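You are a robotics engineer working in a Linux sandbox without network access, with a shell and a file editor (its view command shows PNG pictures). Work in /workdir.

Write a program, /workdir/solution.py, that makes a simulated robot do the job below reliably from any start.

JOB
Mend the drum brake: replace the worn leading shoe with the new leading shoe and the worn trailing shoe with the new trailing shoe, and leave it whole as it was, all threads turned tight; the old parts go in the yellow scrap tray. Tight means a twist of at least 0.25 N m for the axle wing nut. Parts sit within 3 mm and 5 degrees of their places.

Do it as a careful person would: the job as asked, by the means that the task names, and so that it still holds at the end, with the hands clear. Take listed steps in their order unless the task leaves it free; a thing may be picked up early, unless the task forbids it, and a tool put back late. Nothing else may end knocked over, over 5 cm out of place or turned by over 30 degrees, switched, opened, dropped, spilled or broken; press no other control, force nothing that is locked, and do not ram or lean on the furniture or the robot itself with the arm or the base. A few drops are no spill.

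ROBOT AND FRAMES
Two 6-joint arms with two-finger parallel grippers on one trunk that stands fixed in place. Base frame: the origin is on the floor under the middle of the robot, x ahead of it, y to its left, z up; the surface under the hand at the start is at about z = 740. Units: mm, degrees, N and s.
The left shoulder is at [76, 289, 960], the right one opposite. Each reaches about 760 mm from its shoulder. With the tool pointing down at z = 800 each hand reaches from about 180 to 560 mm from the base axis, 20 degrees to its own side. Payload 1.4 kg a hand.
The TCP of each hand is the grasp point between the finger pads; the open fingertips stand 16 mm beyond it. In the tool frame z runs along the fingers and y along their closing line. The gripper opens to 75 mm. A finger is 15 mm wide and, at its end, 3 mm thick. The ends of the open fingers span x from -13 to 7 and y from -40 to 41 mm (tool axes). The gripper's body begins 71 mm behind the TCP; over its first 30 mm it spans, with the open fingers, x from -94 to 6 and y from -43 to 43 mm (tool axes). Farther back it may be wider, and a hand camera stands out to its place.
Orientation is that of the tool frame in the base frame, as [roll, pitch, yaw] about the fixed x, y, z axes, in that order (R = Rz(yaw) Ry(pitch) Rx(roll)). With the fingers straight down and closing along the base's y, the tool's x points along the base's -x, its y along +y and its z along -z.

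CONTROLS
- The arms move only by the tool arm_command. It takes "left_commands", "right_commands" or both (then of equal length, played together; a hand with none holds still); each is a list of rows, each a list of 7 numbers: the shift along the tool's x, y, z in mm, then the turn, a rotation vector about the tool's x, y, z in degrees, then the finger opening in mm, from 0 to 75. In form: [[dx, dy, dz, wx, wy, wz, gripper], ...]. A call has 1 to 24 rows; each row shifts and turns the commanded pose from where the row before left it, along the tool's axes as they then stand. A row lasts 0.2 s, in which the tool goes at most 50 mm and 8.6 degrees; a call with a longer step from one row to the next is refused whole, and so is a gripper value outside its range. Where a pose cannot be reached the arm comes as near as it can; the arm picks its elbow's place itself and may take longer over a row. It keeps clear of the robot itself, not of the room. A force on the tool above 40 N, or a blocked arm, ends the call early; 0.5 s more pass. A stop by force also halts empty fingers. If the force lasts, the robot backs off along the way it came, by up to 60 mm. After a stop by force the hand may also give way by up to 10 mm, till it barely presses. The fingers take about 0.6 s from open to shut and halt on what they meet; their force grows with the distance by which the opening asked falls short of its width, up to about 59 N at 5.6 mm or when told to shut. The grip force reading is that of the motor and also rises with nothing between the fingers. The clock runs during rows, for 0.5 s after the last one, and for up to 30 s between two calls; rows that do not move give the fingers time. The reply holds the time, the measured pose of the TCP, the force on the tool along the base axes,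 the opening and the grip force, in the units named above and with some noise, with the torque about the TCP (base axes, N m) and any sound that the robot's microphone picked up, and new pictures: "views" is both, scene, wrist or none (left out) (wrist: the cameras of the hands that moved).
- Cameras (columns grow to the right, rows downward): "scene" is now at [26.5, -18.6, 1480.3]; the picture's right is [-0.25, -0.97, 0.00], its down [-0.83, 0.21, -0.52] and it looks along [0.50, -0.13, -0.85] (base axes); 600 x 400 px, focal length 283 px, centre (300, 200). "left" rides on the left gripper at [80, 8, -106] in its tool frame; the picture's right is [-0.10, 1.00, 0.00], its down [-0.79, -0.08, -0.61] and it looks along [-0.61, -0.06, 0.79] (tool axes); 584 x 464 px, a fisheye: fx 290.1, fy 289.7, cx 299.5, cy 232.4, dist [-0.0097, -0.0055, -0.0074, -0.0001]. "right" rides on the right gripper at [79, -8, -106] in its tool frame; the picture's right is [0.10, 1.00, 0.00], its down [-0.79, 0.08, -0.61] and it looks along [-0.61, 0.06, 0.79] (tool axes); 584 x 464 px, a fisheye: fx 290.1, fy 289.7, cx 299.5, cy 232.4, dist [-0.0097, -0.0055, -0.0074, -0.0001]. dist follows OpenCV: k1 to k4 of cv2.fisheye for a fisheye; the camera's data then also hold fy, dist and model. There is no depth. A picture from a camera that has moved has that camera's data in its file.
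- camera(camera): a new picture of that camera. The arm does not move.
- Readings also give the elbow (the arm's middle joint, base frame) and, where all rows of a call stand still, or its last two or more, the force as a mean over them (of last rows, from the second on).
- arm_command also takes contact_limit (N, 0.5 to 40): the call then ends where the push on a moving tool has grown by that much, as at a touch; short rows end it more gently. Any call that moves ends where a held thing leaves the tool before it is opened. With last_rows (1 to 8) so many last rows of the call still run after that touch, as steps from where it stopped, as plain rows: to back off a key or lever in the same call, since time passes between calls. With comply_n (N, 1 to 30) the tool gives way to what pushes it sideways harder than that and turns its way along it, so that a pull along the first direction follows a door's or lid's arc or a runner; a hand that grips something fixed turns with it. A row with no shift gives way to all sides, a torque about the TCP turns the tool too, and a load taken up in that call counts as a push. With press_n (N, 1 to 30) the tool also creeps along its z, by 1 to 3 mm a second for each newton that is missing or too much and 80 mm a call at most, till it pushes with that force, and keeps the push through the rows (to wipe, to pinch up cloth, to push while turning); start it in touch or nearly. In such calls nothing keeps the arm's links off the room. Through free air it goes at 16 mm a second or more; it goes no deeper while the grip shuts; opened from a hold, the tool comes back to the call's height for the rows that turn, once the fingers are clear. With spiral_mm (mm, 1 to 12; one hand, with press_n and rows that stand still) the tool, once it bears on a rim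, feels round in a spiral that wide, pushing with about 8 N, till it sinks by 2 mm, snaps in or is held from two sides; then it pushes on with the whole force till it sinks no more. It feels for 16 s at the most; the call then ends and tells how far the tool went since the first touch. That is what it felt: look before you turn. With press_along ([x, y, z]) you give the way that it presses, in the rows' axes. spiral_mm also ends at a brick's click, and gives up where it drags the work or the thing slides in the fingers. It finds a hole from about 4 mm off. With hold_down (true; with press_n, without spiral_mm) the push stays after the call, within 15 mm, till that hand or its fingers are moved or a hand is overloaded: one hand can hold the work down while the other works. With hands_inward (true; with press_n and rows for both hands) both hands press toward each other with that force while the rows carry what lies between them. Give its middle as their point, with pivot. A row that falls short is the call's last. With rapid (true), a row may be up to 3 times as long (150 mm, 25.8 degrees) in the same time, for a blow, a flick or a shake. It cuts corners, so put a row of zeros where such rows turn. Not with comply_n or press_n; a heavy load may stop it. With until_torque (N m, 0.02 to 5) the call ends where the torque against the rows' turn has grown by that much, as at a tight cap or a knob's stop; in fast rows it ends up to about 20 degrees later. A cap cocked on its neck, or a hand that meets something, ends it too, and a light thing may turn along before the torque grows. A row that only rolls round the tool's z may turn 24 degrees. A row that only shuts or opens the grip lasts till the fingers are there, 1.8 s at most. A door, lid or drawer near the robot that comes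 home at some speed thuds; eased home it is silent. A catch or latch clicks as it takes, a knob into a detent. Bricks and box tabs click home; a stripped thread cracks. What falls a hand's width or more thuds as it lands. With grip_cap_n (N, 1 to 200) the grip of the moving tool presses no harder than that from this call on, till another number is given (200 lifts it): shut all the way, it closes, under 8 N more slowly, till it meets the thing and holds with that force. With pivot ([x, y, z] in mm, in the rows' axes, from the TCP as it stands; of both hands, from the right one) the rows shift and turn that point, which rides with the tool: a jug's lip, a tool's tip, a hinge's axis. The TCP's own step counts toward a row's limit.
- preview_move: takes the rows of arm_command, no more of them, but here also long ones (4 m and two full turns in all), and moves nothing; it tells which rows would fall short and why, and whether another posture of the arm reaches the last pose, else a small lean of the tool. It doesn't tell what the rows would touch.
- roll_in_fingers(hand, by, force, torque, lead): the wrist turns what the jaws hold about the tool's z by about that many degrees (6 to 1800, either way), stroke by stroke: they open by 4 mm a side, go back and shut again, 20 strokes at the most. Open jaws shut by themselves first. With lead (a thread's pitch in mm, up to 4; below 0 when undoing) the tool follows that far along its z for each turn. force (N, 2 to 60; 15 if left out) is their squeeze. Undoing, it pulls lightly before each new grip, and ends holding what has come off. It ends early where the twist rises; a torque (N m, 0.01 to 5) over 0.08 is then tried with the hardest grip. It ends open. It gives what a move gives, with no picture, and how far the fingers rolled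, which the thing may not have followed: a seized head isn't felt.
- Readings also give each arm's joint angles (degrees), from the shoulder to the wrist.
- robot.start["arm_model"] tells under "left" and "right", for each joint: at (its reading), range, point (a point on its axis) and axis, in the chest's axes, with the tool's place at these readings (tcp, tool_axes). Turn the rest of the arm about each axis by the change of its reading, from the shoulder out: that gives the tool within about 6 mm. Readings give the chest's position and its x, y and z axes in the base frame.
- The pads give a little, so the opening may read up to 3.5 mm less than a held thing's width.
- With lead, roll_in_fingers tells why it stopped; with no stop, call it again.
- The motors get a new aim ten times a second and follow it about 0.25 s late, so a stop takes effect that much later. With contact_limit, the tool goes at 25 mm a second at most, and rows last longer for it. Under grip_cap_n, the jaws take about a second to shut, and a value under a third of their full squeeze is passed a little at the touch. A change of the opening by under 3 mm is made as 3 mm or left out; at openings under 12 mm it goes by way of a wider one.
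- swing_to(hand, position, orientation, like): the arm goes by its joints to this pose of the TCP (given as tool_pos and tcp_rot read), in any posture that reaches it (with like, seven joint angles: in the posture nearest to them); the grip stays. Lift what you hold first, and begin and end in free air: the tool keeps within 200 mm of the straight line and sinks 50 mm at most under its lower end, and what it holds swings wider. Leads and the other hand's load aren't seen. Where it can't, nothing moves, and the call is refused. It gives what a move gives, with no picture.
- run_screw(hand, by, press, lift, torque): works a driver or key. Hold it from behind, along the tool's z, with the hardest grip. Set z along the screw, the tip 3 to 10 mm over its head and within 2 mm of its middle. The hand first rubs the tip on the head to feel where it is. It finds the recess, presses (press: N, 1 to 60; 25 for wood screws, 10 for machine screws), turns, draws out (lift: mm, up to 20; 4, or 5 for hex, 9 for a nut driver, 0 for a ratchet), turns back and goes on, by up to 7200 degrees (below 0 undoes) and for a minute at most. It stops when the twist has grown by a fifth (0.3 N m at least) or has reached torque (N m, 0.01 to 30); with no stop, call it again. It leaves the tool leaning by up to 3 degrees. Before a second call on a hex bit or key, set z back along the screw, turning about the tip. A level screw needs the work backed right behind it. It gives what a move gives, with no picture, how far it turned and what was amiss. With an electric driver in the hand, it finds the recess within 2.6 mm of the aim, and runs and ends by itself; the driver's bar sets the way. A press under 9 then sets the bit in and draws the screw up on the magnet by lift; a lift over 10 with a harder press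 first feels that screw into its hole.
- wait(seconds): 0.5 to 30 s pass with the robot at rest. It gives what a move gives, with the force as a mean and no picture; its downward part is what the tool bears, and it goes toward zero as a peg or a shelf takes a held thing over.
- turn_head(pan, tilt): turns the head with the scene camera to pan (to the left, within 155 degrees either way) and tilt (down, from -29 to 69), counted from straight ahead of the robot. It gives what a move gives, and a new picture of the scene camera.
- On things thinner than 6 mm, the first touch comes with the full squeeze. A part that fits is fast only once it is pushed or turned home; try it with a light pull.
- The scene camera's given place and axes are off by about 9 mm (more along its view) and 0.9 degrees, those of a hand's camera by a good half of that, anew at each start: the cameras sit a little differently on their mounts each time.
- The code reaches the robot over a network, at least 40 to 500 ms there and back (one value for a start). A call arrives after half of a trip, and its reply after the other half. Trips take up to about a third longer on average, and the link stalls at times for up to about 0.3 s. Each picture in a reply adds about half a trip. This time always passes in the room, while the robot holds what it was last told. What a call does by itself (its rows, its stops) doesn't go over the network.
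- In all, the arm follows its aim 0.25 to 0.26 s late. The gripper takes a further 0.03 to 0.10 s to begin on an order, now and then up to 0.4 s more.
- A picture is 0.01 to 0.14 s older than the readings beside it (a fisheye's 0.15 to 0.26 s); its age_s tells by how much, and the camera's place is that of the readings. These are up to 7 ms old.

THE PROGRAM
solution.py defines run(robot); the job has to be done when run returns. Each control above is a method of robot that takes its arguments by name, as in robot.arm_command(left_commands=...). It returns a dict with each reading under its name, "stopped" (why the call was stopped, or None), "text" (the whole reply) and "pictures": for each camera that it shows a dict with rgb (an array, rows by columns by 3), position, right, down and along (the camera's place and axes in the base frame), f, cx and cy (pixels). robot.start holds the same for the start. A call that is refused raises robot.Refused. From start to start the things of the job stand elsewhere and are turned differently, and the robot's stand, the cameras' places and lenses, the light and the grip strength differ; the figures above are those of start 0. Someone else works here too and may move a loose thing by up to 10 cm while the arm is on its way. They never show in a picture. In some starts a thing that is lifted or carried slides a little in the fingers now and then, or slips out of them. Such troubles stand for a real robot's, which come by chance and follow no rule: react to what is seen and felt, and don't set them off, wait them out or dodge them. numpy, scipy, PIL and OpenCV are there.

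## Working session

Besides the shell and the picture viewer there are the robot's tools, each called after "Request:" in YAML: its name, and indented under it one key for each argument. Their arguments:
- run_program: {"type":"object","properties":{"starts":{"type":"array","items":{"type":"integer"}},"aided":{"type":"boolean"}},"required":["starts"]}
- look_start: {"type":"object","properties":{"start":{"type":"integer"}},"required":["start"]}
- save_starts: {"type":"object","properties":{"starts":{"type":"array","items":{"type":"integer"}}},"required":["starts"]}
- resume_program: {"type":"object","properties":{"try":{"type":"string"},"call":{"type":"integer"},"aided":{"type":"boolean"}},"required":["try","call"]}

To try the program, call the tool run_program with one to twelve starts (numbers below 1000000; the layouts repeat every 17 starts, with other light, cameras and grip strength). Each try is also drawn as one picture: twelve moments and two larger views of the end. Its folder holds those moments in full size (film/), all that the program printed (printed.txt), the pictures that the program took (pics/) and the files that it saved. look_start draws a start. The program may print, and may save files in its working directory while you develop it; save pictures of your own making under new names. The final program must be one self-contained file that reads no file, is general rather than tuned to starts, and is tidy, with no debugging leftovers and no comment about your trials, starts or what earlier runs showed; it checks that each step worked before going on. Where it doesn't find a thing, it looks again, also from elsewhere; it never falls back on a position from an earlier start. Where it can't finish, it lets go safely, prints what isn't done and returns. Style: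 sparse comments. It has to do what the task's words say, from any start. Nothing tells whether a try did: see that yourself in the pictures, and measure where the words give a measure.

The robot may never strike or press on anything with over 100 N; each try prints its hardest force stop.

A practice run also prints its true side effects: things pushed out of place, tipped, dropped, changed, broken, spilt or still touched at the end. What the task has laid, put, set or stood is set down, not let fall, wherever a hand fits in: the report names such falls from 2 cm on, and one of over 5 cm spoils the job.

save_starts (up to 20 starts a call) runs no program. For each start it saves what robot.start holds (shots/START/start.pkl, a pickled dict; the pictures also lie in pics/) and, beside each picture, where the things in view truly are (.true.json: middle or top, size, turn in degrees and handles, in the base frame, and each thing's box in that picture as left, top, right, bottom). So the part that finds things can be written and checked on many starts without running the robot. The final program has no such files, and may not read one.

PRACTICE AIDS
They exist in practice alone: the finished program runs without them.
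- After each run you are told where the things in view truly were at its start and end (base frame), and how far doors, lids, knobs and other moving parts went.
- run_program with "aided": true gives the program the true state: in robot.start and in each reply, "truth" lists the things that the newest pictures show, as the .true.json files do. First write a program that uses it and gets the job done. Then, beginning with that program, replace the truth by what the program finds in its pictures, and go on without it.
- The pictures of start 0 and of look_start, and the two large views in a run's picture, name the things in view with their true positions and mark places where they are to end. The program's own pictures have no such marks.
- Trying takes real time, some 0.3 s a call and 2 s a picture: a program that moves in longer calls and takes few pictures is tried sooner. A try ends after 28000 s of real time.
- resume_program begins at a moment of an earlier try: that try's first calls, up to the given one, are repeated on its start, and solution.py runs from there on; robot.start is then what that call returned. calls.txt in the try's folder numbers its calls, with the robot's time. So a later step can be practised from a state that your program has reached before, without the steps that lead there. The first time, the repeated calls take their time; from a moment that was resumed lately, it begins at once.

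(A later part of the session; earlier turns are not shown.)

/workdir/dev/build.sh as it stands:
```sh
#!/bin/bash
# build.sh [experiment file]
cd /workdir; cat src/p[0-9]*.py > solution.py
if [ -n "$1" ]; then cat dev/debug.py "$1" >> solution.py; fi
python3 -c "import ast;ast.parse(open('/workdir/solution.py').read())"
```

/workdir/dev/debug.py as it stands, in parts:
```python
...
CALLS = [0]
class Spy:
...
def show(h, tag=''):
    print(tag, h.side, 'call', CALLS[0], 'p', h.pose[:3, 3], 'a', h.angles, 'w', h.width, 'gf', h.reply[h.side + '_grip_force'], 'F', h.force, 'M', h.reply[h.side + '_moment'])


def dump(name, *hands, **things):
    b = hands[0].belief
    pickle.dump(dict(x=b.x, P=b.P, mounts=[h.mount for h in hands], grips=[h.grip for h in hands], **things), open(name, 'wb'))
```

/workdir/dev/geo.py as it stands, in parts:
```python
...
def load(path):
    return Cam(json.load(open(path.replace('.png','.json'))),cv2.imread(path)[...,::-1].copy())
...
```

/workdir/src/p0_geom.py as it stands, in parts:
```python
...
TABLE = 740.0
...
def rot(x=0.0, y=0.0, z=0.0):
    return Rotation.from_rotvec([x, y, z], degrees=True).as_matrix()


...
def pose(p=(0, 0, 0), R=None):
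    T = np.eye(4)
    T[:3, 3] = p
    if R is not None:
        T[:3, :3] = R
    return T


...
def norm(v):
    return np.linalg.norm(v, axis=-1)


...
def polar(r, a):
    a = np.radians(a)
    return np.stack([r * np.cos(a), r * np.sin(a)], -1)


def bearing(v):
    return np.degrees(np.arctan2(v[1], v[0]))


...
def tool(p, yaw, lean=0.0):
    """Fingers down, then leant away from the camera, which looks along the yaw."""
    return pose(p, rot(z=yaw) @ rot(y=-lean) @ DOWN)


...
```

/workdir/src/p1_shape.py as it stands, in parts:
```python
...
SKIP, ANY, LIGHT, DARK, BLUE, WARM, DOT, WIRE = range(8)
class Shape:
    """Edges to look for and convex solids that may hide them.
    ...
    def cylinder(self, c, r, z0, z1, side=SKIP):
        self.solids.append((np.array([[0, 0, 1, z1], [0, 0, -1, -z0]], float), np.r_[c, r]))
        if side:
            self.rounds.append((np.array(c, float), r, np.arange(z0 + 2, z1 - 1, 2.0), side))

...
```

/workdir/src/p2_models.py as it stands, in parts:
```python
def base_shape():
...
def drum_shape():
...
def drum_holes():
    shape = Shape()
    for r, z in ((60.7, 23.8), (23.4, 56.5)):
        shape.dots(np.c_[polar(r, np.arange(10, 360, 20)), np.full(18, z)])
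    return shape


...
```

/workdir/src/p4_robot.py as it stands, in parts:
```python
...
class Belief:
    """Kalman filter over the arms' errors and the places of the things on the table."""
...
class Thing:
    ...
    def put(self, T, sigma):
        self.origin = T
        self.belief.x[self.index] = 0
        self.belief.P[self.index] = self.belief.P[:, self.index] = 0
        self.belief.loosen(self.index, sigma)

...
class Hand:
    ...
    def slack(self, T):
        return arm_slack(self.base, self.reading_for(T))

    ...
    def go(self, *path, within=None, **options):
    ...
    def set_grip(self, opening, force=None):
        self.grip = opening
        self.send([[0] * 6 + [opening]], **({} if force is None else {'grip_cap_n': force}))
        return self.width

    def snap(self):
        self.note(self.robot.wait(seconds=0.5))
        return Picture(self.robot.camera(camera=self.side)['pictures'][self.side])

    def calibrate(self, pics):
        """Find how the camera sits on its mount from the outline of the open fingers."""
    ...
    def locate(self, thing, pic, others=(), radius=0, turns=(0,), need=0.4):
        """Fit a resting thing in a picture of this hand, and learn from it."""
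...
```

View /workdir/start0/pics/000_scene.png

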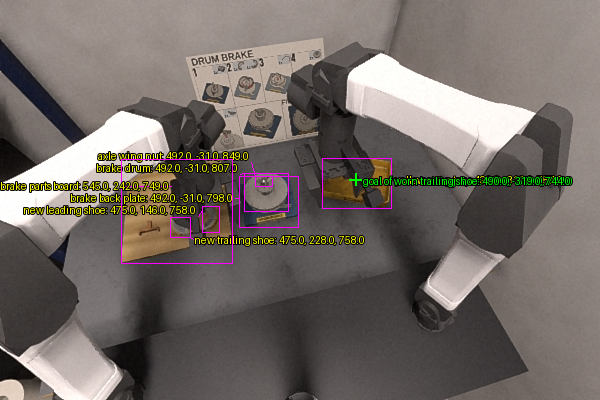

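```bash
cd /workdir; cat dev/mont.py dev/geo.py; sed -n 1,220p dev/fit0.py; ls runs/007_start5 runs/007_start5/pics; cat runs/007_start5/calls.txt | head -50
```

```text
import sys, cv2, numpy as np
# mont.py out cols scale rot files...
out, cols, sc, rot = sys.argv[1], int(sys.argv[2]), float(sys.argv[3]), int(sys.argv[4])
ims=[]
for f in sys.argv[5:]:
    crop=None
    if '@' in f: f,crop=f.split('@'); crop=[int(x) for x in crop.split(',')]
    im=cv2.imread(f)
    if crop: im=im[crop[1]:crop[3],crop[0]:crop[2]]
    if rot: im=im[::-1,::-1]
    im=cv2.resize(im,None,fx=sc,fy=sc,interpolation=cv2.INTER_CUBIC if sc>1 else cv2.INTER_AREA)
    cv2.putText(im,'/'.join(f.split('/')[-3::2])[-28:],(4,14),0,0.45,(0,255,255),1)
    ims.append(im)
H=max(i.shape[0] for i in ims);W=max(i.shape[1] for i in ims)
ims=[cv2.copyMakeBorder(i,0,H-i.shape[0],0,W-i.shape[1],0) for i in ims]
while len(ims)%cols: ims.append(ims[0]*0)
cv2.imwrite(out,np.vstack([np.hstack(ims[i:i+cols]) for i in range(0,len(ims),cols)]))
import numpy as np, cv2, json, pickle
from scipy.spatial.transform import Rotation as Rot
def rpy(a): return Rot.from_euler('xyz', a, degrees=True).as_matrix()
def rv(v): return Rot.from_rotvec(np.asarray(v, float), degrees=True).as_matrix()
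def torv(R): return Rot.from_matrix(R).as_rotvec(degrees=True)
class Cam:
    def __init__(s, d, rgb=None):
        s.p=np.array(d['position'],float); R=np.array([d['right'],d['down'],d['along']],float).T
        u,_,v=np.linalg.svd(R); s.R=u@v
        s.f=np.array([d['f'],d.get('fy',d['f'])]); s.c=np.array([d['cx'],d['cy']]); s.k=np.array(d['dist']) if 'dist' in d else None
        s.rgb=d.get('rgb',rgb)
    def pc(s,Q):
        if s.k is None: return Q[...,:2]/Q[...,2:]*s.f+s.c
        r=np.hypot(Q[...,0],Q[...,1])+1e-9; t=np.arctan2(r,Q[...,2]); t2=t*t
        td=t*(1+t2*(s.k[0]+t2*(s.k[1]+t2*(s.k[2]+t2*s.k[3]))))
        return Q[...,:2]*(td/r)[...,None]*s.f+s.c
    def proj(s,P): return s.pc((np.asarray(P,float)-s.p)@s.R)
    def rayc(s,uv):
        m=(np.asarray(uv,float)-s.c)/s.f
        if s.k is None:
            d=np.concatenate([m,np.ones_like(m[...,:1])],-1); return d/np.linalg.norm(d,axis=-1,keepdims=True)
        td=np.linalg.norm(m,axis=-1)+1e-9; t=td.copy()
        for _ in range(12):
            t2=t*t; t=td/(1+t2*(s.k[0]+t2*(s.k[1]+t2*(s.k[2]+t2*s.k[3]))))
        return np.concatenate([m*(np.sin(t)/td)[...,None],np.cos(t)[...,None]],-1)
    def ray(s,uv): return s.rayc(uv)@s.R.T
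    def hit(s,uv,z):
        d=s.ray(uv); return s.p+d*((z-s.p[2])/d[...,2])[...,None]
    def ortho(s,c,z,half,res=0.25):
        g=np.arange(-half,half,res); X,Y=np.meshgrid(c[0]-g,c[1]-g,indexing='ij')
        uv=s.proj(np.stack([X,Y,X*0+z],-1)).astype(np.float32)
        return cv2.remap(s.rgb,uv[...,0],uv[...,1],cv2.INTER_CUBIC)
def load(path):
    return Cam(json.load(open(path.replace('.png','.json'))),cv2.imread(path)[...,::-1].copy())
def save(path,rgb): cv2.imwrite(path,np.ascontiguousarray(rgb[...,::-1]))
from geo import *
from scipy.optimize import least_squares
from scipy.ndimage import map_coordinates
# edges: list of (P, N) ; N: in-plane outward normal used for polarity; T tangent
def circ(c,r,z,a0=0,a1=360,n=None,step=3):
    n=n or max(6,int(abs(a1-a0)*np.pi/180*abs(r)/step))
    a=np.radians(a0+(a1-a0)*(np.arange(n)+.5)/n)
    P=np.stack([c[0]+r*np.cos(a),c[1]+r*np.sin(a),a*0+z],1); T=np.stack([-np.sin(a),np.cos(a),a*0],1)
    return P,T
def seg(a,b,n):
    a,b=np.array(a,float),np.array(b,float); t=(np.arange(n)+.5)/n
    return a+(b-a)*t[:,None],np.tile((b-a)/np.linalg.norm(b-a),(n,1))
def sil(c,r,z0,z1,eye,n):
    d=eye[:2]-np.array(c); D=np.linalg.norm(d); a=np.arctan2(d[1],d[0]); h=np.arccos(min(r/D,1))
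    o=[seg([c[0]+r*np.cos(a+s*h),c[1]+r*np.sin(a+s*h),z0],[c[0]+r*np.cos(a+s*h),c[1]+r*np.sin(a+s*h),z1],n) for s in(1,-1)]
    return np.vstack([o[0][0],o[1][0]]),np.vstack([o[0][1],o[1][1]])
def hidden(P,eye,solids,eps=0.35):
    d=eye-P; L=np.linalg.norm(d,axis=1); d=d/L[:,None]; d=np.where(abs(d)<1e-9,1e-9,d)
    h=np.zeros(len(P),bool)
    for s in solids:
        z0,z1=s[-2]+eps,s[-1]-eps
        ta,tb=(z0-P[:,2])/d[:,2],(z1-P[:,2])/d[:,2]; lo,hi=np.minimum(ta,tb),np.maximum(ta,tb)
        if s[0]=='c':
            o=P[:,:2]-s[1]; A=(d[:,:2]**2).sum(1); B=(o*d[:,:2]).sum(1); C=(o*o).sum(1)-(s[2]-eps)**2
            D=B*B-A*C; q=np.sqrt(np.maximum(D,0)); lo=np.maximum(lo,(-B-q)/A); hi=np.where(D>0,np.minimum(hi,(-B+q)/A),-1)
        else:
            a=np.radians(s[3]); M=np.array([[np.cos(a),-np.sin(a)],[np.sin(a),np.cos(a)]])
            o=(P[:,:2]-s[1])@M; e=d[:,:2]@M; e=np.where(abs(e)<1e-9,1e-9,e); hf=np.array(s[2])/2-eps
            ta,tb=(-hf-o)/e,(hf-o)/e; lo=np.maximum(lo,np.minimum(ta,tb).max(1)); hi=np.minimum(hi,np.maximum(ta,tb).min(1))
        h|=(hi>np.maximum(lo,0))
    return h
def T4(R,p):
    M=np.eye(4); M[:3,:3]=R; M[:3,3]=p; return M
def upd(M,x,c):
    R=Rot.from_rotvec(x[3:6]).as_matrix(); o=M[:3,:3]@c+M[:3,3]
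    return T4(R,o-R@o+x[:3])@M
def fingermask(cam):
    m=np.zeros(cam.rgb.shape[:2],np.uint8)
    cv2.fillPoly(m,[np.array([[224,208],[238,212],[246,380],[385,350],[372,200],[388,188],[520,335],[500,464],[120,464],[120,335]])],1)
    yy,xx=np.mgrid[:464,:584]; m[np.hypot(xx-299.5,yy-232.4)>300]=1
    return m
class View:
    def __init__(s,path,mask=True):
        s.cam=load(path); s.name=path
        im=s.cam.rgb.astype(np.float32); L=np.log(cv2.GaussianBlur(im,(0,0),0.7)+25)*100
        s.im=np.dstack([L.mean(2),cv2.GaussianBlur(L[...,0]-L[...,2],(0,0),.6)*.8,cv2.GaussianBlur(L[...,0]-L[...,1],(0,0),.6)*1.2]).astype(np.float32)
        y=s.im[...,0]; s.dot=cv2.GaussianBlur(y,(0,0),2.6)-cv2.GaussianBlur(y,(0,0),.9)
        s.mask=fingermask(s.cam) if mask else np.zeros(im.shape[:2],np.uint8)
        s.W=T4(s.cam.R.T,-s.cam.R.T@s.cam.p)
    def pr(s,M,P,T):
        Q=P@M[:3,:3].T+M[:3,3]; u=s.cam.pc(Q); t=s.cam.pc(Q+0.1*T@M[:3,:3].T)-u
        t/=np.linalg.norm(t,axis=1,keepdims=True)+1e-12
        return u,np.stack([t[:,1],-t[:,0]],1)  # points inward for CCW outlines
    def ok(s,u):
        i=np.round(u).astype(int); g=(i[:,0]>2)&(i[:,0]<581)&(i[:,1]>2)&(i[:,1]<461)
        g[g]=s.mask[i[g,1],i[g,0]]==0
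        return g
    def search(s,u,n,K,w,sig=None):
        t=np.arange(-w-1,w+1.01,.5); tt=np.stack([n[:,1],-n[:,0]],1); pr=0
        for o in(-1,0,1):
            X=(u[:,None]+o*tt[:,None]+n[:,None]*t[None,:,None]).astype(np.float32)
            pr=pr+cv2.remap(s.im,X[...,0],X[...,1],cv2.INTER_LINEAR,borderMode=cv2.BORDER_REPLICATE)/3
        g=resp(pr[:,2:]-pr[:,:-2],K[:,None]); t=t[1:-1]
        pk=(g[:,1:-1]>=g[:,:-2])&(g[:,1:-1]>g[:,2:]); sc=pk*np.sqrt(np.maximum(g[:,1:-1],0))*np.exp(-.5*(t[1:-1]/(sig or w*.7))**2)
        k=sc.argmax(1); i=np.arange(len(u)); a,b,c=g[i,k],g[i,k+1],g[i,k+2]
        d=t[k+1]+.25*(a-c)/np.minimum(a-2*b+c,-1e-6); m=b*(sc.max(1)>0)
        for j in np.where(K==DOT)[0]:
            x,y=np.round(u[j]).astype(int); r=int(w)+1; m[j]=0
            if x-r<0 or y-r<0 or x+r>583 or y+r>463: continue
            p=s.dot[y-r:y+r+1,x-r:x+r+1]; iy,ix=np.unravel_index(p.argmax(),p.shape)
            if 0<iy<2*r and 0<ix<2*r:
                f=lambda a,b,c:.5*(a-c)/min(a-2*b+c,-1e-6)
                q=np.array([x-r+ix+f(*p[iy,ix-1:ix+2]),y-r+iy+f(*p[iy-1:iy+2,ix])]); d[j]=(q-u[j])@n[j]; m[j]=p[iy,ix]
        return d,m
ANY,LIGHT,DARK,BLUE,WARM,RED,DOT=range(7)
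def resp(g,K):
    return np.select([K==ANY,K==LIGHT,K==DARK,K==BLUE,K==WARM,K==RED],[np.hypot(g[...,0],g[...,1]),g[...,0],-g[...,0],-g[...,1],g[...,1],g[...,2]],0)
def dots(P):
    P=np.array(P,float); return np.vstack([P,P]),np.repeat([[1.,0,0],[0,1,0]],len(P),0),DOT
def eye_of(M): return -M[:3,:3].T@M[:3,3]
def stack(E): return np.vstack([e[0] for e in E.values()]),np.vstack([e[1] for e in E.values()]),np.concatenate([np.full(len(e[0]),e[2] if len(e)>2 else 0) for e in E.values()])
def coarse(v,M,model,prm,rng=45,c=(0,0,0)):
    gx,gy=[cv2.GaussianBlur(cv2.Sobel(v.im,cv2.CV_32F,*o)/8,(0,0),1) for o in((1,0),(0,1))]
    E,S=model(prm,eye_of(M)); P,T,K=stack(E); vis=~hidden(P,eye_of(M),S)&(K!=DOT); P,T,K=P[vis],T[vis],K[vis]
    if len(P)>400: i=np.linspace(0,len(P)-1,400).astype(int); P,T,K=P[i],T[i],K[i]
    maps={}
    for kind in set(K):
      for k in range(16):
        g=gx*np.cos(k*np.pi/8)+gy*np.sin(k*np.pi/8); h=-gx*np.sin(k*np.pi/8)+gy*np.cos(k*np.pi/8)
        r=np.clip(resp(g,np.array(kind))-abs(resp(h,np.array(kind))),0,4).astype(np.float32)*(v.mask==0); maps[kind,k]=np.pad(cv2.GaussianBlur(cv2.dilate(r,np.ones((3,3))),(0,0),1),rng+5)
    c=np.array(c,float); o=M[:3,:3]@c+M[:3,3]; D=np.linalg.norm(o); best=(-1,None)
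    for ro in(-6,-3,0,3,6):
        for dz in(-.07,-.035,0,.035,.07):
            M1=upd(M,np.r_[o*dz,o/D*np.radians(ro)],c); u,n=v.pr(M1,P,T)
            g=(u[:,0]>0)&(u[:,0]<583)&(u[:,1]>0)&(u[:,1]<463); k=np.round(np.arctan2(n[g,1],n[g,0])/np.pi*8).astype(int)%16
            ui=np.round(u[g]).astype(int)+5; sc=np.zeros((rng+1,rng+1))
            for kd,kk,(x,y) in zip(K[g],k,ui): sc+=maps[kd,kk][y:y+2*rng+1:2,x:x+2*rng+1:2]
            j=np.unravel_index(sc.argmax(),sc.shape)
            if sc[j]>best[0]: best=(sc[j],M1,np.array([j[1]*2-rng,j[0]*2-rng]))
    M1=best[1]; o=M1[:3,:3]@c+M1[:3,3]; r0=o/np.linalg.norm(o); r1=v.cam.rayc(v.cam.pc(o)+best[2])
    return T4(Rot.from_rotvec(np.cross(r0,r1)).as_matrix(),[0,0,0])@M1
def bundle(views,Ms,model,prm,free,ws=(6,4,3,2,2),c=(0,0,0),verbose=False,prior=1.0):
    prm=dict(prm); Ms=list(Ms); c=np.array(c,float)
    for w in ws:
        obs=[]
        for v,M in zip(views,Ms):
            E,S=model(prm,eye_of(M)); P,T,K=stack(E); u,n=v.pr(M,P,T); g=v.ok(u)&~hidden(P,eye_of(M),S)
            d,m=v.search(u,n,K,w); g&=m>1.5
            obs.append((g,(u+n*d[:,None])[g],n[g],np.sqrt(np.minimum(m[g],8)/8)))
        for it in range(4):
            N=len(free)+6*len(views); H=np.zeros((N,N)); b=np.zeros(N); rs=[]
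            for i,(v,M,(g,ut,n,wt)) in enumerate(zip(views,Ms,obs)):
                def res(P,M): return ((v.cam.pc(P@M[:3,:3].T+M[:3,3])-ut)*n).sum(1)
                ey=eye_of(M); P=stack(model(prm,ey)[0])[0][g]; r=res(P,M); J=[]
                for k in free:
                    p2=dict(prm); p2[k]+=.01; J.append((res(stack(model(p2,ey)[0])[0][g],M)-r)/.01)
                for k in range(6):
                    x=np.zeros(6); x[k]=1e-2 if k<3 else 1e-4; J.append((res(P,upd(M,x,c))-r)/x[k])
                J=np.array(J).T; W=wt**2/(1+(r/(w*.25))**2)**2; ix=np.r_[np.arange(len(free)),len(free)+6*i+np.arange(6)]
                H[np.ix_(ix,ix)]+=J.T@(J*W[:,None]); b[ix]+=J.T@(W*r); rs.append(r)
            H+=np.diag([prior]*len(free)+[.05,.05,.05,300,300,300]*len(views)); x=-np.linalg.solve(H,b)
            for j,k in enumerate(free): prm[k]+=x[j]
            Ms=[upd(M,x[len(free)+6*i:][:6],c) for i,M in enumerate(Ms)]
    if verbose: print('med res',[round(float(np.median(abs(r))),2) for r in rs]); print({k:round(float(prm[k]),2) for k in free})
    return Ms,prm
def draw(v,M,model,prm,box=None,sc=3,size=220,c=(0,0,0),pts=True):
    E,S=model(prm,eye_of(M)); P,T,K=stack(E); u,n=v.pr(M,P,T); g=~hidden(P,eye_of(M),S)
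    o=v.cam.pc(M[:3,:3]@np.array(c,float)+M[:3,3]); x0,y0=np.round(o-size/2).astype(int)
    A=np.array([[sc,0,-x0*sc],[0,sc,-y0*sc]],float); im=cv2.warpAffine(v.cam.rgb,A,(int(size*sc),int(size*sc)),flags=cv2.INTER_CUBIC)
    im=np.clip(im*(170/max(np.percentile(im,95),60)),0,255).astype(np.uint8)
    if pts:
        for p in u[g]: cv2.circle(im,tuple(np.round((p-[x0,y0])*sc*16).astype(int)),14,(255,0,0),-1,cv2.LINE_AA,4)
    return im[::-1,::-1]
def grid(ims,cols):
    ims=list(ims)
    while len(ims)%cols: ims.append(ims[0]*0)
    return np.vstack([np.hstack(ims[i:i+cols]) for i in range(0,len(ims),cols)])
def plane(v,M,o,a,b,ra,rb,res=0.1,tick=5):
    A,B=np.meshgrid(np.arange(ra[0],ra[1],res),np.arange(rb[1],rb[0],-res))
    P=np.array(o,float)+A[...,None]*np.array(a,float)+B[...,None]*np.array(b,float)
    u=v.cam.pc(P@M[:3,:3].T+M[:3,3]).astype(np.float32); im=cv2.remap(v.cam.rgb,u[...,0],u[...,1],cv2.INTER_CUBIC)
    im=np.clip(im*(200/max(np.percentile(im,97),50)),0,255).astype(np.uint8)
    for x in range(int(np.ceil(ra[0]/tick))*tick,int(ra[1])+1,tick):
        for y in range(int(np.ceil(rb[0]/tick))*tick,int(rb[1])+1,tick):
            cv2.circle(im,(int((x-ra[0])/res),int((rb[1]-y)/res)),1,(255,0,0) if x%10==0 and y%10==0 else (0,255,0),-1)
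            if y==int(np.ceil(rb[0]/tick))*tick+tick and x%10==0: cv2.putText(im,str(x),(int((x-ra[0])/res)-8,im.shape[0]-4),0,.4,(0,255,255),1)
            if x==int(np.ceil(ra[0]/tick))*tick and y%10==0: cv2.putText(im,str(y),(2,int((rb[1]-y)/res)+4),0,.4,(0,255,255),1)
    return im
runs/007_start5:
calls.txt
film
film.png
ov001.jpg
ov002.jpg
ov003.jpg
ov004.jpg
ov005.jpg
ov006.jpg
pics
printed.txt
solution.py

runs/007_start5/pics:
000_left.json
000_left.png
000_right.json
000_right.png
000_scene.json
000_scene.png
005_left.json
005_left.png
008_left.json
008_left.png
014_left.json
014_left.png
020_left.json
020_left.png
032_left.json
032_left.png
038_left.json
038_left.png
1 2.3 s arm_command
2 4.5 s arm_command
3 5.6 s wait
4 5.7 s camera
5 8.8 s arm_command
6 9.9 s wait
7 10.0 s camera
8 11.5 s arm_command
9 13.1 s arm_command
10 14.0 s arm_command
11 15.1 s wait
12 15.2 s camera
13 16.2 s arm_command
14 17.0 s arm_command
15 18.4 s arm_command
16 19.5 s wait
17 19.6 s camera
18 20.9 s arm_command
19 22.7 s arm_command
20 23.9 s arm_command
21 25.2 s arm_command
22 26.4 s arm_command
23 27.8 s arm_command
24 29.1 s arm_command
25 30.3 s arm_command
26 31.4 s wait
27 31.5 s camera
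28 32.7 s arm_command
29 33.7 s arm_command
30 37.2 s arm_command
31 38.3 s wait
32 38.4 s camera
```

```bash
cd /workdir; ls runs/003_start1/pics/*.png; python3 dev/mont.py /tmp/a.png 3 1 1 runs/007_start5/pics/0{08,14,20,32,38}_left.png runs/005_start1/pics/009_left.png; ls runs/005_start1/pics/*.png | tr '\n' ' '
```

```text
runs/003_start1/pics/000_left.png
runs/003_start1/pics/000_right.png
runs/003_start1/pics/000_scene.png
runs/003_start1/pics/005_left.png
runs/003_start1/pics/007_left.png
runs/003_start1/pics/009_left.png
runs/003_start1/pics/011_left.png
runs/003_start1/pics/014_left.png
runs/003_start1/pics/016_left.png
runs/003_start1/pics/018_left.png
runs/003_start1/pics/020_left.png
runs/003_start1/pics/023_left.png
runs/003_start1/pics/025_left.png
runs/003_start1/pics/027_left.png
runs/003_start1/pics/030_left.png
runs/003_start1/pics/032_left.png
runs/003_start1/pics/034_left.png
runs/003_start1/pics/037_left.png
runs/003_start1/pics/039_scene.png
runs/005_start1/pics/000_left.png runs/005_start1/pics/000_right.png runs/005_start1/pics/000_scene.png runs/005_start1/pics/006_left.png runs/005_start1/pics/009_left.png runs/005_start1/pics/013_left.png runs/005_start1/pics/016_left.png runs/005_start1/pics/020_left.png runs/005_start1/pics/023_left.png runs/005_start1/pics/027_left.png runs/005_start1/pics/032_left.png runs/005_start1/pics/035_left.png runs/005_start1/pics/039_left.png runs/005_start1/pics/042_left.png runs/005_start1/pics/046_left.png runs/005_start1/pics/049_left.png runs/005_start1/pics/053_left.png runs/005_start1/pics/057_left.png runs/005_start1/pics/060_left.png runs/005_start1/pics/064_left.png runs/005_start1/pics/067_left.png runs/005_start1/pics/071_left.png runs/005_start1/pics/075_left.png runs/005_start1/pics/079_left.png runs/005_start1/pics/082_left.png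 runs/005_start1/pics/085_scene.png 
```

View /tmp/a.png

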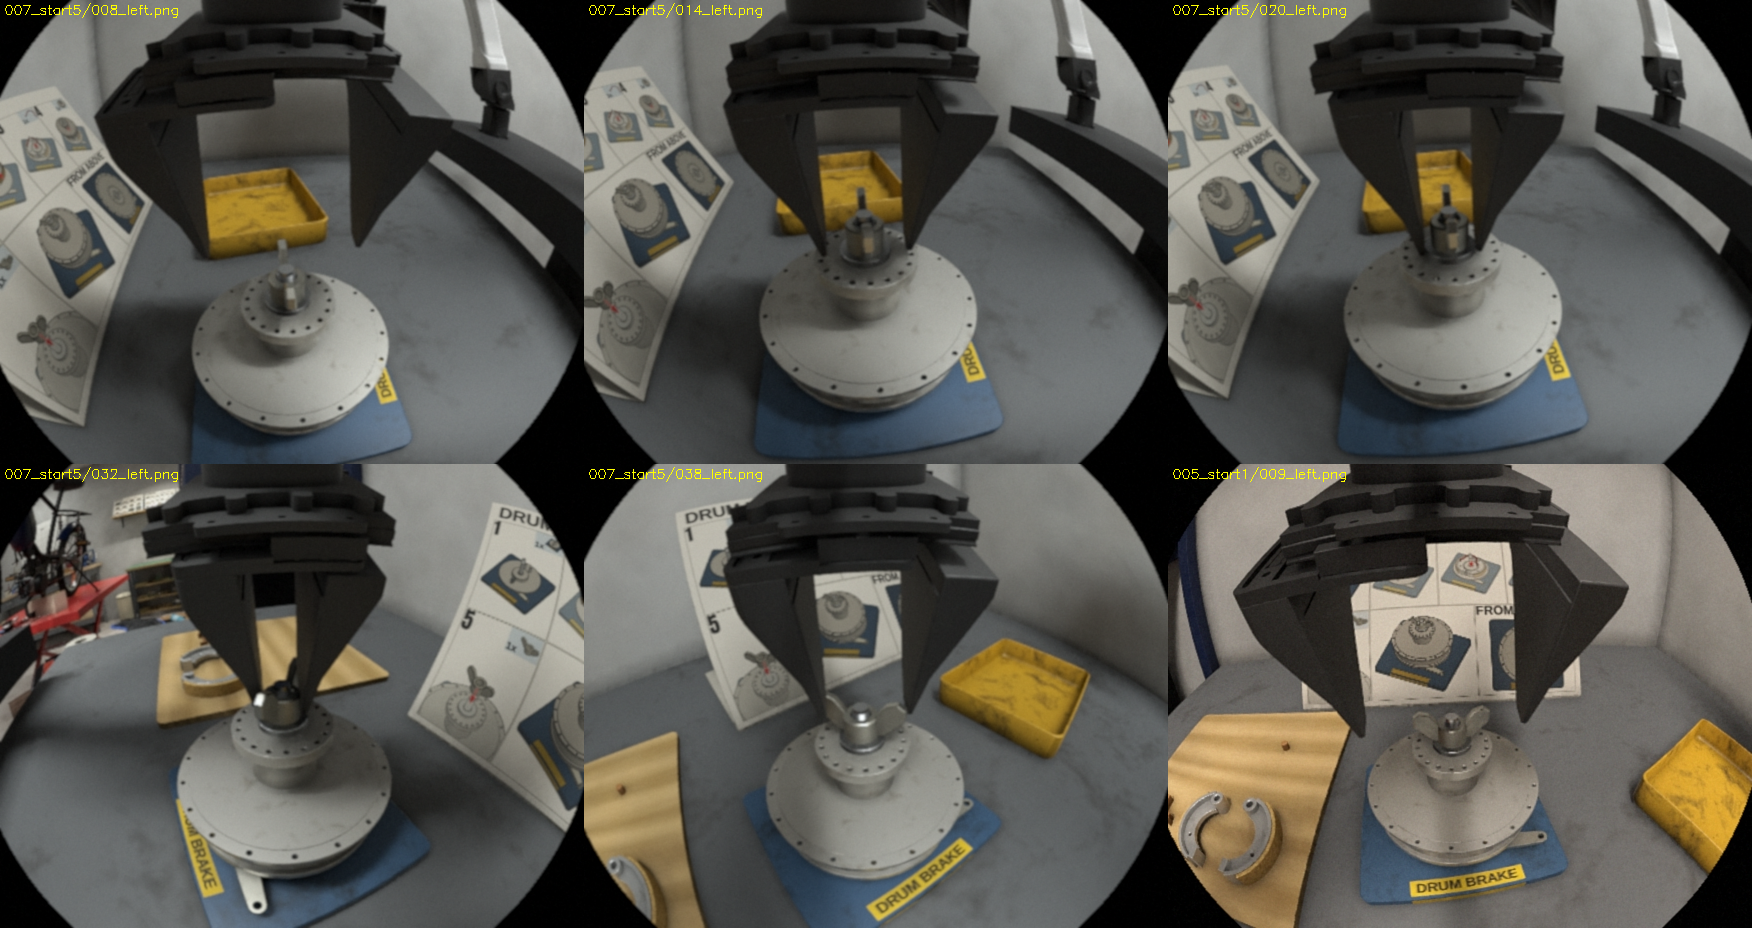

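```bash
cd /workdir; cat > dev/sharp.py <<'E'
import sys,pickle,json,glob,numpy as np,cv2
exec(open('/workdir/src/p0_geom.py').read())
for s in sorted(int(d.split('/')[-1]) for d in glob.glob('shots/*')):
    st=pickle.load(open(f'shots/{s}/start.pkl','rb'))
    o=[]
    for c in('left','right','scene'):
        g=st['pictures'][c]['rgb'].astype(np.float32).mean(2)
        def gm(sg):
            b=cv2.GaussianBlur(g,(0,0),sg); return np.hypot(cv2.Sobel(b,5,1,0),cv2.Sobel(b,5,0,1))
        a,b=gm(.5),gm(1.6); m=b>np.percentile(b,99)
        nz=np.median(abs(cv2.Laplacian(g,5))[100:350,100:500])
        o.append('%s sh %.2f nz %.1f br %3d'%(c,(a[m]/b[m]).mean(),nz,np.percentile(g,75)))
    T={}
    for f in glob.glob(f'shots/{s}/pics/*.true.json'):
        j=json.load(open(f)); j=j if isinstance(j,list) else j.get('things',j)
        for t in j: T[t['name']]=t
    b=T.get('brake back plate'); c=np.array(b['centre'][:2])
    print(s,' | '.join(o),c,b['yaw'],'DL %.0f DR %.0f'%(norm(c-[60,300]),norm(c-[60,-300])), T.get('axle wing nut',{}).get('yaw'))
E
python3 dev/sharp.py; cat shots/5/pics/000_left.true.json | head -60
```

```text
0 left sh 1.41 nz 5.0 br 101 | right sh 1.49 nz 5.3 br 101 | scene sh 1.57 nz 4.3 br 139 [492. -31.] -92.0 DL 544 DR 509 -92.0
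1 left sh 1.52 nz 4.0 br 119 | right sh 1.52 nz 5.3 br 136 | scene sh 1.64 nz 3.0 br 152 [521.  19.] -84.0 DL 540 DR 561 -84.0
2 left sh 1.59 nz 1.7 br 111 | right sh 1.54 nz 1.7 br  89 | scene sh 1.58 nz 4.7 br 129 [530.  68.] -88.0 DL 524 DR 597 -88.0
3 left sh 1.75 nz 3.0 br  77 | right sh 1.50 nz 2.3 br 111 | scene sh 1.55 nz 3.3 br 133 [506. -80.] -91.0 DL 586 DR 497 -91.0
4 left sh 1.67 nz 4.3 br  94 | right sh 1.52 nz 5.0 br  99 | scene sh 1.55 nz 5.3 br 144 [503. -84.] -86.0 DL 586 DR 493 -86.0
5 left sh 1.41 nz 2.3 br 107 | right sh 1.47 nz 1.7 br 104 | scene sh 1.55 nz 4.0 br 130 [492.  64.] -85.0 DL 492 DR 565 -85.0
6 left sh 1.52 nz 2.7 br  97 | right sh 1.42 nz 2.3 br 109 | scene sh 1.59 nz 5.3 br 132 [503.  36.] -94.0 DL 516 DR 556 -94.0
7 left sh 1.61 nz 2.0 br 102 | right sh 1.67 nz 3.3 br 123 | scene sh 1.57 nz 5.3 br 119 [512. -91.] -103.0 DL 598 DR 498 -103.0
8 left sh 1.70 nz 4.7 br 108 | right sh 1.49 nz 2.3 br  89 | scene sh 1.60 nz 3.7 br 126 [485.  77.] -90.0 DL 480 DR 568 -90.0
9 left sh 1.65 nz 2.0 br  98 | right sh 1.43 nz 3.0 br 107 | scene sh 1.59 nz 4.3 br 159 [514.  13.] -88.0 DL 537 DR 551 -88.0
10 left sh 1.57 nz 1.7 br 117 | right sh 1.49 nz 2.0 br 124 | scene sh 1.76 nz 3.0 br 187 [502.  67.] -86.0 DL 500 DR 575 -86.0
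11 left sh 1.60 nz 2.0 br 108 | right sh 1.45 nz 4.0 br  95 | scene sh 1.56 nz 2.3 br 135 [520.  93.] -84.0 DL 504 DR 605 -84.0
12 left sh 1.61 nz 2.7 br 126 | right sh 1.47 nz 3.0 br 122 | scene sh 1.73 nz 2.7 br 160 [508.  35.] -81.0 DL 521 DR 559 -81.0
13 left sh 1.65 nz 3.3 br 115 | right sh 1.50 nz 4.0 br 105 | scene sh 1.70 nz 5.7 br 132 [512.  18.] -95.0 DL 533 DR 553 -95.0
14 left sh 1.58 nz 3.0 br 124 | right sh 1.42 nz 3.7 br 127 | scene sh 1.56 nz 2.0 br 152 [485.  27.] -90.0 DL 505 DR 536 -90.0
15 left sh 1.60 nz 2.0 br 101 | right sh 1.63 nz 4.0 br  83 | scene sh 1.59 nz 6.0 br 143 [495. -56.] -86.0 DL 562 DR 499 -86.0
16 left sh 1.40 nz 4.7 br 101 | right sh 1.55 nz 4.3 br 104 | scene sh 1.57 nz 5.0 br 121 [524.  70.] -86.0 DL 518 DR 593 -86.0
{"time_s": 0.0, "things": [{"name": "brake back plate", "centre": [492.0, 64.0, 798.0], "size": [160.0, 150.0, 116.0], "yaw": -85.0, "tilt": 0, "foot_top_z": [740.0, 856.0], "box": [191, 194, 301, 291]}, {"name": "new leading shoe", "centre": [479.0, 266.0, 758.0], "size": [51.0, 91.0, 18.0], "yaw": -90.0, "tilt": 0, "foot_top_z": [749.0, 767.0], "box": [351, 200, 383, 252]}, {"name": "new trailing shoe", "centre": [479.0, 349.0, 758.0], "size": [51.0, 91.0, 18.0], "yaw": 90.0, "tilt": 180, "foot_top_z": [749.0, 767.0], "box": [402, 197, 431, 246]}, {"name": "brake drum", "centre": [492.0, 64.0, 807.0], "size": [128.0, 128.0, 60.0], "yaw": -85.0, "tilt": 0, "foot_top_z": [777.0, 837.0], "box": [232, 224, 284, 289]}, {"name": "axle wing nut", "centre": [492.0, 64.0, 849.0], "size": [48.0, 19.0, 24.0], "yaw": -85.0, "tilt": 0, "foot_top_z": [837.0, 861.0], "box": [235, 275, 254, 291]}, {"name": "tray", "top": [536.0, -204.0, 744.0], "size": [194.0, 154.0], "yaw": -78.0}, {"name": "yellow scrap tray", "centre": [536.0, -204.0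, 757.0], "size": [200.0, 160.0, 35.0], "yaw": -78.0, "tilt": 0, "foot_top_z": [740.0, 775.0], "box": [83, 226, 185, 309]}, {"name": "brake parts board", "centre": [549.0, 362.0, 749.0], "size": [300.0, 300.0, 19.0], "yaw": -90.0, "tilt": 0, "foot_top_z": [740.0, 759.0], "box": [331, 161, 501, 309]}]}
```

```bash
cd /workdir; cat > dev/x2.py <<'E'


def whole():
    dr = Shape(drum_shape(), drum_holes())
    up = Shape()
    up.edges = [e + [0, 0, 37, 0, 0, 0, 0, 0] for e in dr.edges]
    up.cylinder((0, 0), 57, 37, 60); up.cylinder((0, 0), 64, 58, 60.8); up.cylinder((0, 0), 19, 65, 87, ANY); up.cylinder((0, 0), 27, 87.5, 93.4); up.cylinder((0, 0), 12, 93, 120)
    return Shape(base_shape(), up)


def run(robot):
    robot = Spy(robot)
    B = Belief()
    L, R = Hand(robot, 'left', B), Hand(robot, 'right', B)
    t = robot.truth['brake back plate']
    brake = Thing(B, 'brake', whole())
    brake.put(pose([*t['centre'][:2], TABLE], rot(z=t['yaw'] + 90)), [2, 2, .5, .2, .2, 1])
    R.go(tool([330, -330, 1000], 0))
    c = brake.pose[:3, 3]; az = bearing(c - L.base)
    L.go(tool([*(c[:2] - polar(50, az)), 910], az, 15))
    p = L.snap()
    print('cal', L.calibrate(L.pictures + [p]), L.mount[:3, 3])
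    L.locate(brake, p, radius=44, turns=(-5, 0, 5))
    lean = 20
    def G(yaw, z):
        T = tool([*brake.pose[:2, 3], TABLE + z], yaw, lean)
        return T @ pose([1, 0, -10])
    y0 = -112
    print('slack', [round(L.slack(G(y0 + a, 110))) for a in range(-20, 201, 20)], [round(L.slack(G(y0 + a, 145))) for a in range(-20, 201, 20)])
    L.go(G(y0 + 90, 145)); L.locate(brake, L.snap(), radius=10)
    dz = 0
    for k in range(12):
        L.set_grip(70)
        L.go(G(y0, 140 + dz)); L.locate(brake, L.snap(), radius=10)
        L.go(G(y0, 110 + dz), within=1, step=10)
        L.set_grip(0, 45); show(L, 'gripped')
        for a in range(45, 181, 45):
            L.go(*[G(y0 + b, 110 + dz) for b in (a - 30, a - 15, a)]); show(L, a)
        L.locate(brake, L.snap()); n = robot.truth['axle wing nut']; print('STROKE', k, n, robot.truth['brake back plate']['centre'], robot.truth['brake drum']['yaw'])
        dump('s%d.pkl' % CALLS[0], L, R, brake=brake.origin)
        dz = n['centre'][2] - 849
        if dz > 17:
            break
        L.set_grip(70)
        L.go(G(y0 + 180, 138 + dz), *[G(y0 + b, 140 + dz) for b in range(160, 10, -20)])
E
dev/build.sh dev/x2.py
```

```text
(no output)
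```

Request:
run_program:
  starts: [8]
  aided: true

```text
start 8: the program ran to its end; ended at 323 s after 222 calls; force stops 0; side effects: none; picture: runs/008_start8/film.png
truly, at the start (base frame, mm): brake back plate middle [485.0, 77.0, 798.0], turned -90.0 degrees; new leading shoe middle [381.0, 373.0, 755.0], turned -4.0 degrees; new trailing shoe middle [475.0, 328.0, 758.0], turned 90.0 degrees; brake drum middle [485.0, 77.0, 807.0], turned -90.0 degrees; axle wing nut middle [485.0, 77.0, 849.0], turned -90.0 degrees; tray top [435.0, -164.0, 744.0], turned -107.0 degrees; yellow scrap tray middle [435.0, -164.0, 757.0], turned -107.0 degrees; brake parts board middle [545.0, 342.0, 749.0], turned -90.0 degrees
truly, at the end (base frame, mm): brake back plate middle [485.0, 77.0, 798.0], turned -90.0 degrees; new leading shoe middle [381.0, 373.0, 755.0], turned -4.0 degrees; new trailing shoe middle [475.0, 328.0, 758.0], turned 90.0 degrees; brake drum middle [485.0, 77.0, 807.0], turned -91.0 degrees; axle wing nut middle [485.0, 77.0, 858.0], turned -131.0 degrees; tray top [435.0, -164.0, 744.0], turned -107.0 degrees; yellow scrap tray middle [435.0, -164.0, 757.0], turned -107.0 degrees; brake parts board middle [545.0, 342.0, 749.0], turned -90.0 degrees; drum brake leaflet middle [825.0, 62.0, 873.0], turned -92.0 degrees
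-0.1] M [-0.11, -0.14, -0.12]
90 left call 198 p [483.2  75.6 861.8] a [-26.6  46.9  98.7 166.7  -0.8   2.7] w 17.8 gf 41.8 F [-2.7  2.5 -0.2] M [-0.2, -0.03, -0.1]
135 left call 199 p [484.9  74.5 862.1] a [-28.   50.   95.7 172.7 -15.   47.3] w 17.8 gf 42.5 F [-5.7  3.4 -0.9] M [-0.07, -0.14, -0.04]
180 left call 200 p [488.3  72.4 864. ] a [-28.6  59.9  86.5 185.  -19.9  89.5] w 17.8 gf 42.2 F [ 2.5 -1.2  0. ] M [0.15, 0.28, -0.06]
  see 24 left brake sup 0.82 n 324 inn [-0.6  2.  -1.   0.2  0.2  0. ] at [490.  75. 740.] 0.5 call 202
STROKE 10 {'name': 'axle wing nut', 'centre': [485.0, 77.0, 857.0], 'size': [48.0, 19.0, 24.0], 'yaw': 57.0, 'tilt': 0, 'foot_top_z': [845.0, 869.0]} [485.0, 77.0, 798.0] -91.0
  call 204 arm_command {'left hand out of reach, approached as far as the arm can': 'row 1 (row 1: joint 4 at its end (1 is at the shoulder); short by 14.0 mm and 2.0 degrees)'}
  call 207 arm_command {'left hand out of reach, approached as far as the arm can': 'row 22 (row 22: joint 4 at its end (1 is at the shoulder); short by 4.0 mm and 7.0 degrees)'}
  see 25 left brake sup 0.84 n 290 inn [ 0.1 -1.7  1.4  0.1  0.2 -0.1] at [490.  75. 740.] 0.5 call 209
  call 212 arm_command {'left hand out of reach, approached as far as the arm can': 'row 1 (row 1: joint 4 at its end (1 is at the shoulder); short by 3.0 mm and 1.0 degrees)'}
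gripped left call 213 p [493.3  78.3 864.9] a [-23.9  62.5  83.8 184.6  20.9 -90.3] w 17.8 gf 40.5 F [ 1.2 -0.6  0.2] M [0.2, 0.28, 0.0]
45 left call 214 p [490.6  76.  868.2] a [-24.6  49.6  94.9 169.9  15.  -43.1] w 17.5 gf 39.6 F [-6.1  2.  -0.6] M [-0.09, -0.23, -0.08]
90 left call 215 p [484.   76.6 862.3] a [-26.3  46.7  98.6 166.4  -0.5   2.3] w 17.5 gf 39.8 F [-3.6  1.3  0.4] M [0.0, -0.07, -0.06]
135 left call 216 p [485.1  74.  863.6] a [-28.   50.2  95.1 172.6 -15.   47.5] w 17.5 gf 39.2 F [ 2.2 -1.6 -1.2] M [0.03, 0.01, -0.09]
180 left call 217 p [487.8  71.2 865.6] a [-28.8  60.3  85.7 185.  -20.2  89.5] w 17.8 gf 39.5 F [-0.6  1.   0.1] M [0.06, 0.36, -0.04]
  see 26 left brake sup 0.82 n 322 inn [-0.7  0.4 -0.6  0.1  0.1 -0.1] at [490.  75. 740.] 0.5 call 219
STROKE 11 {'name': 'axle wing nut', 'centre': [485.0, 77.0, 858.0], 'size': [48.0, 19.0, 24.0], 'yaw': -131.0, 'tilt': 0, 'foot_top_z': [846.0, 870.0]} [485.0, 77.0, 798.0] -91.0
  call 221 arm_command {'left hand out of reach, approached as far as the arm can': 'row 1 (row 1: joint 4 at its end (1 is at the shoulder); short by 26.0 mm and 5.0 degrees)'}
```

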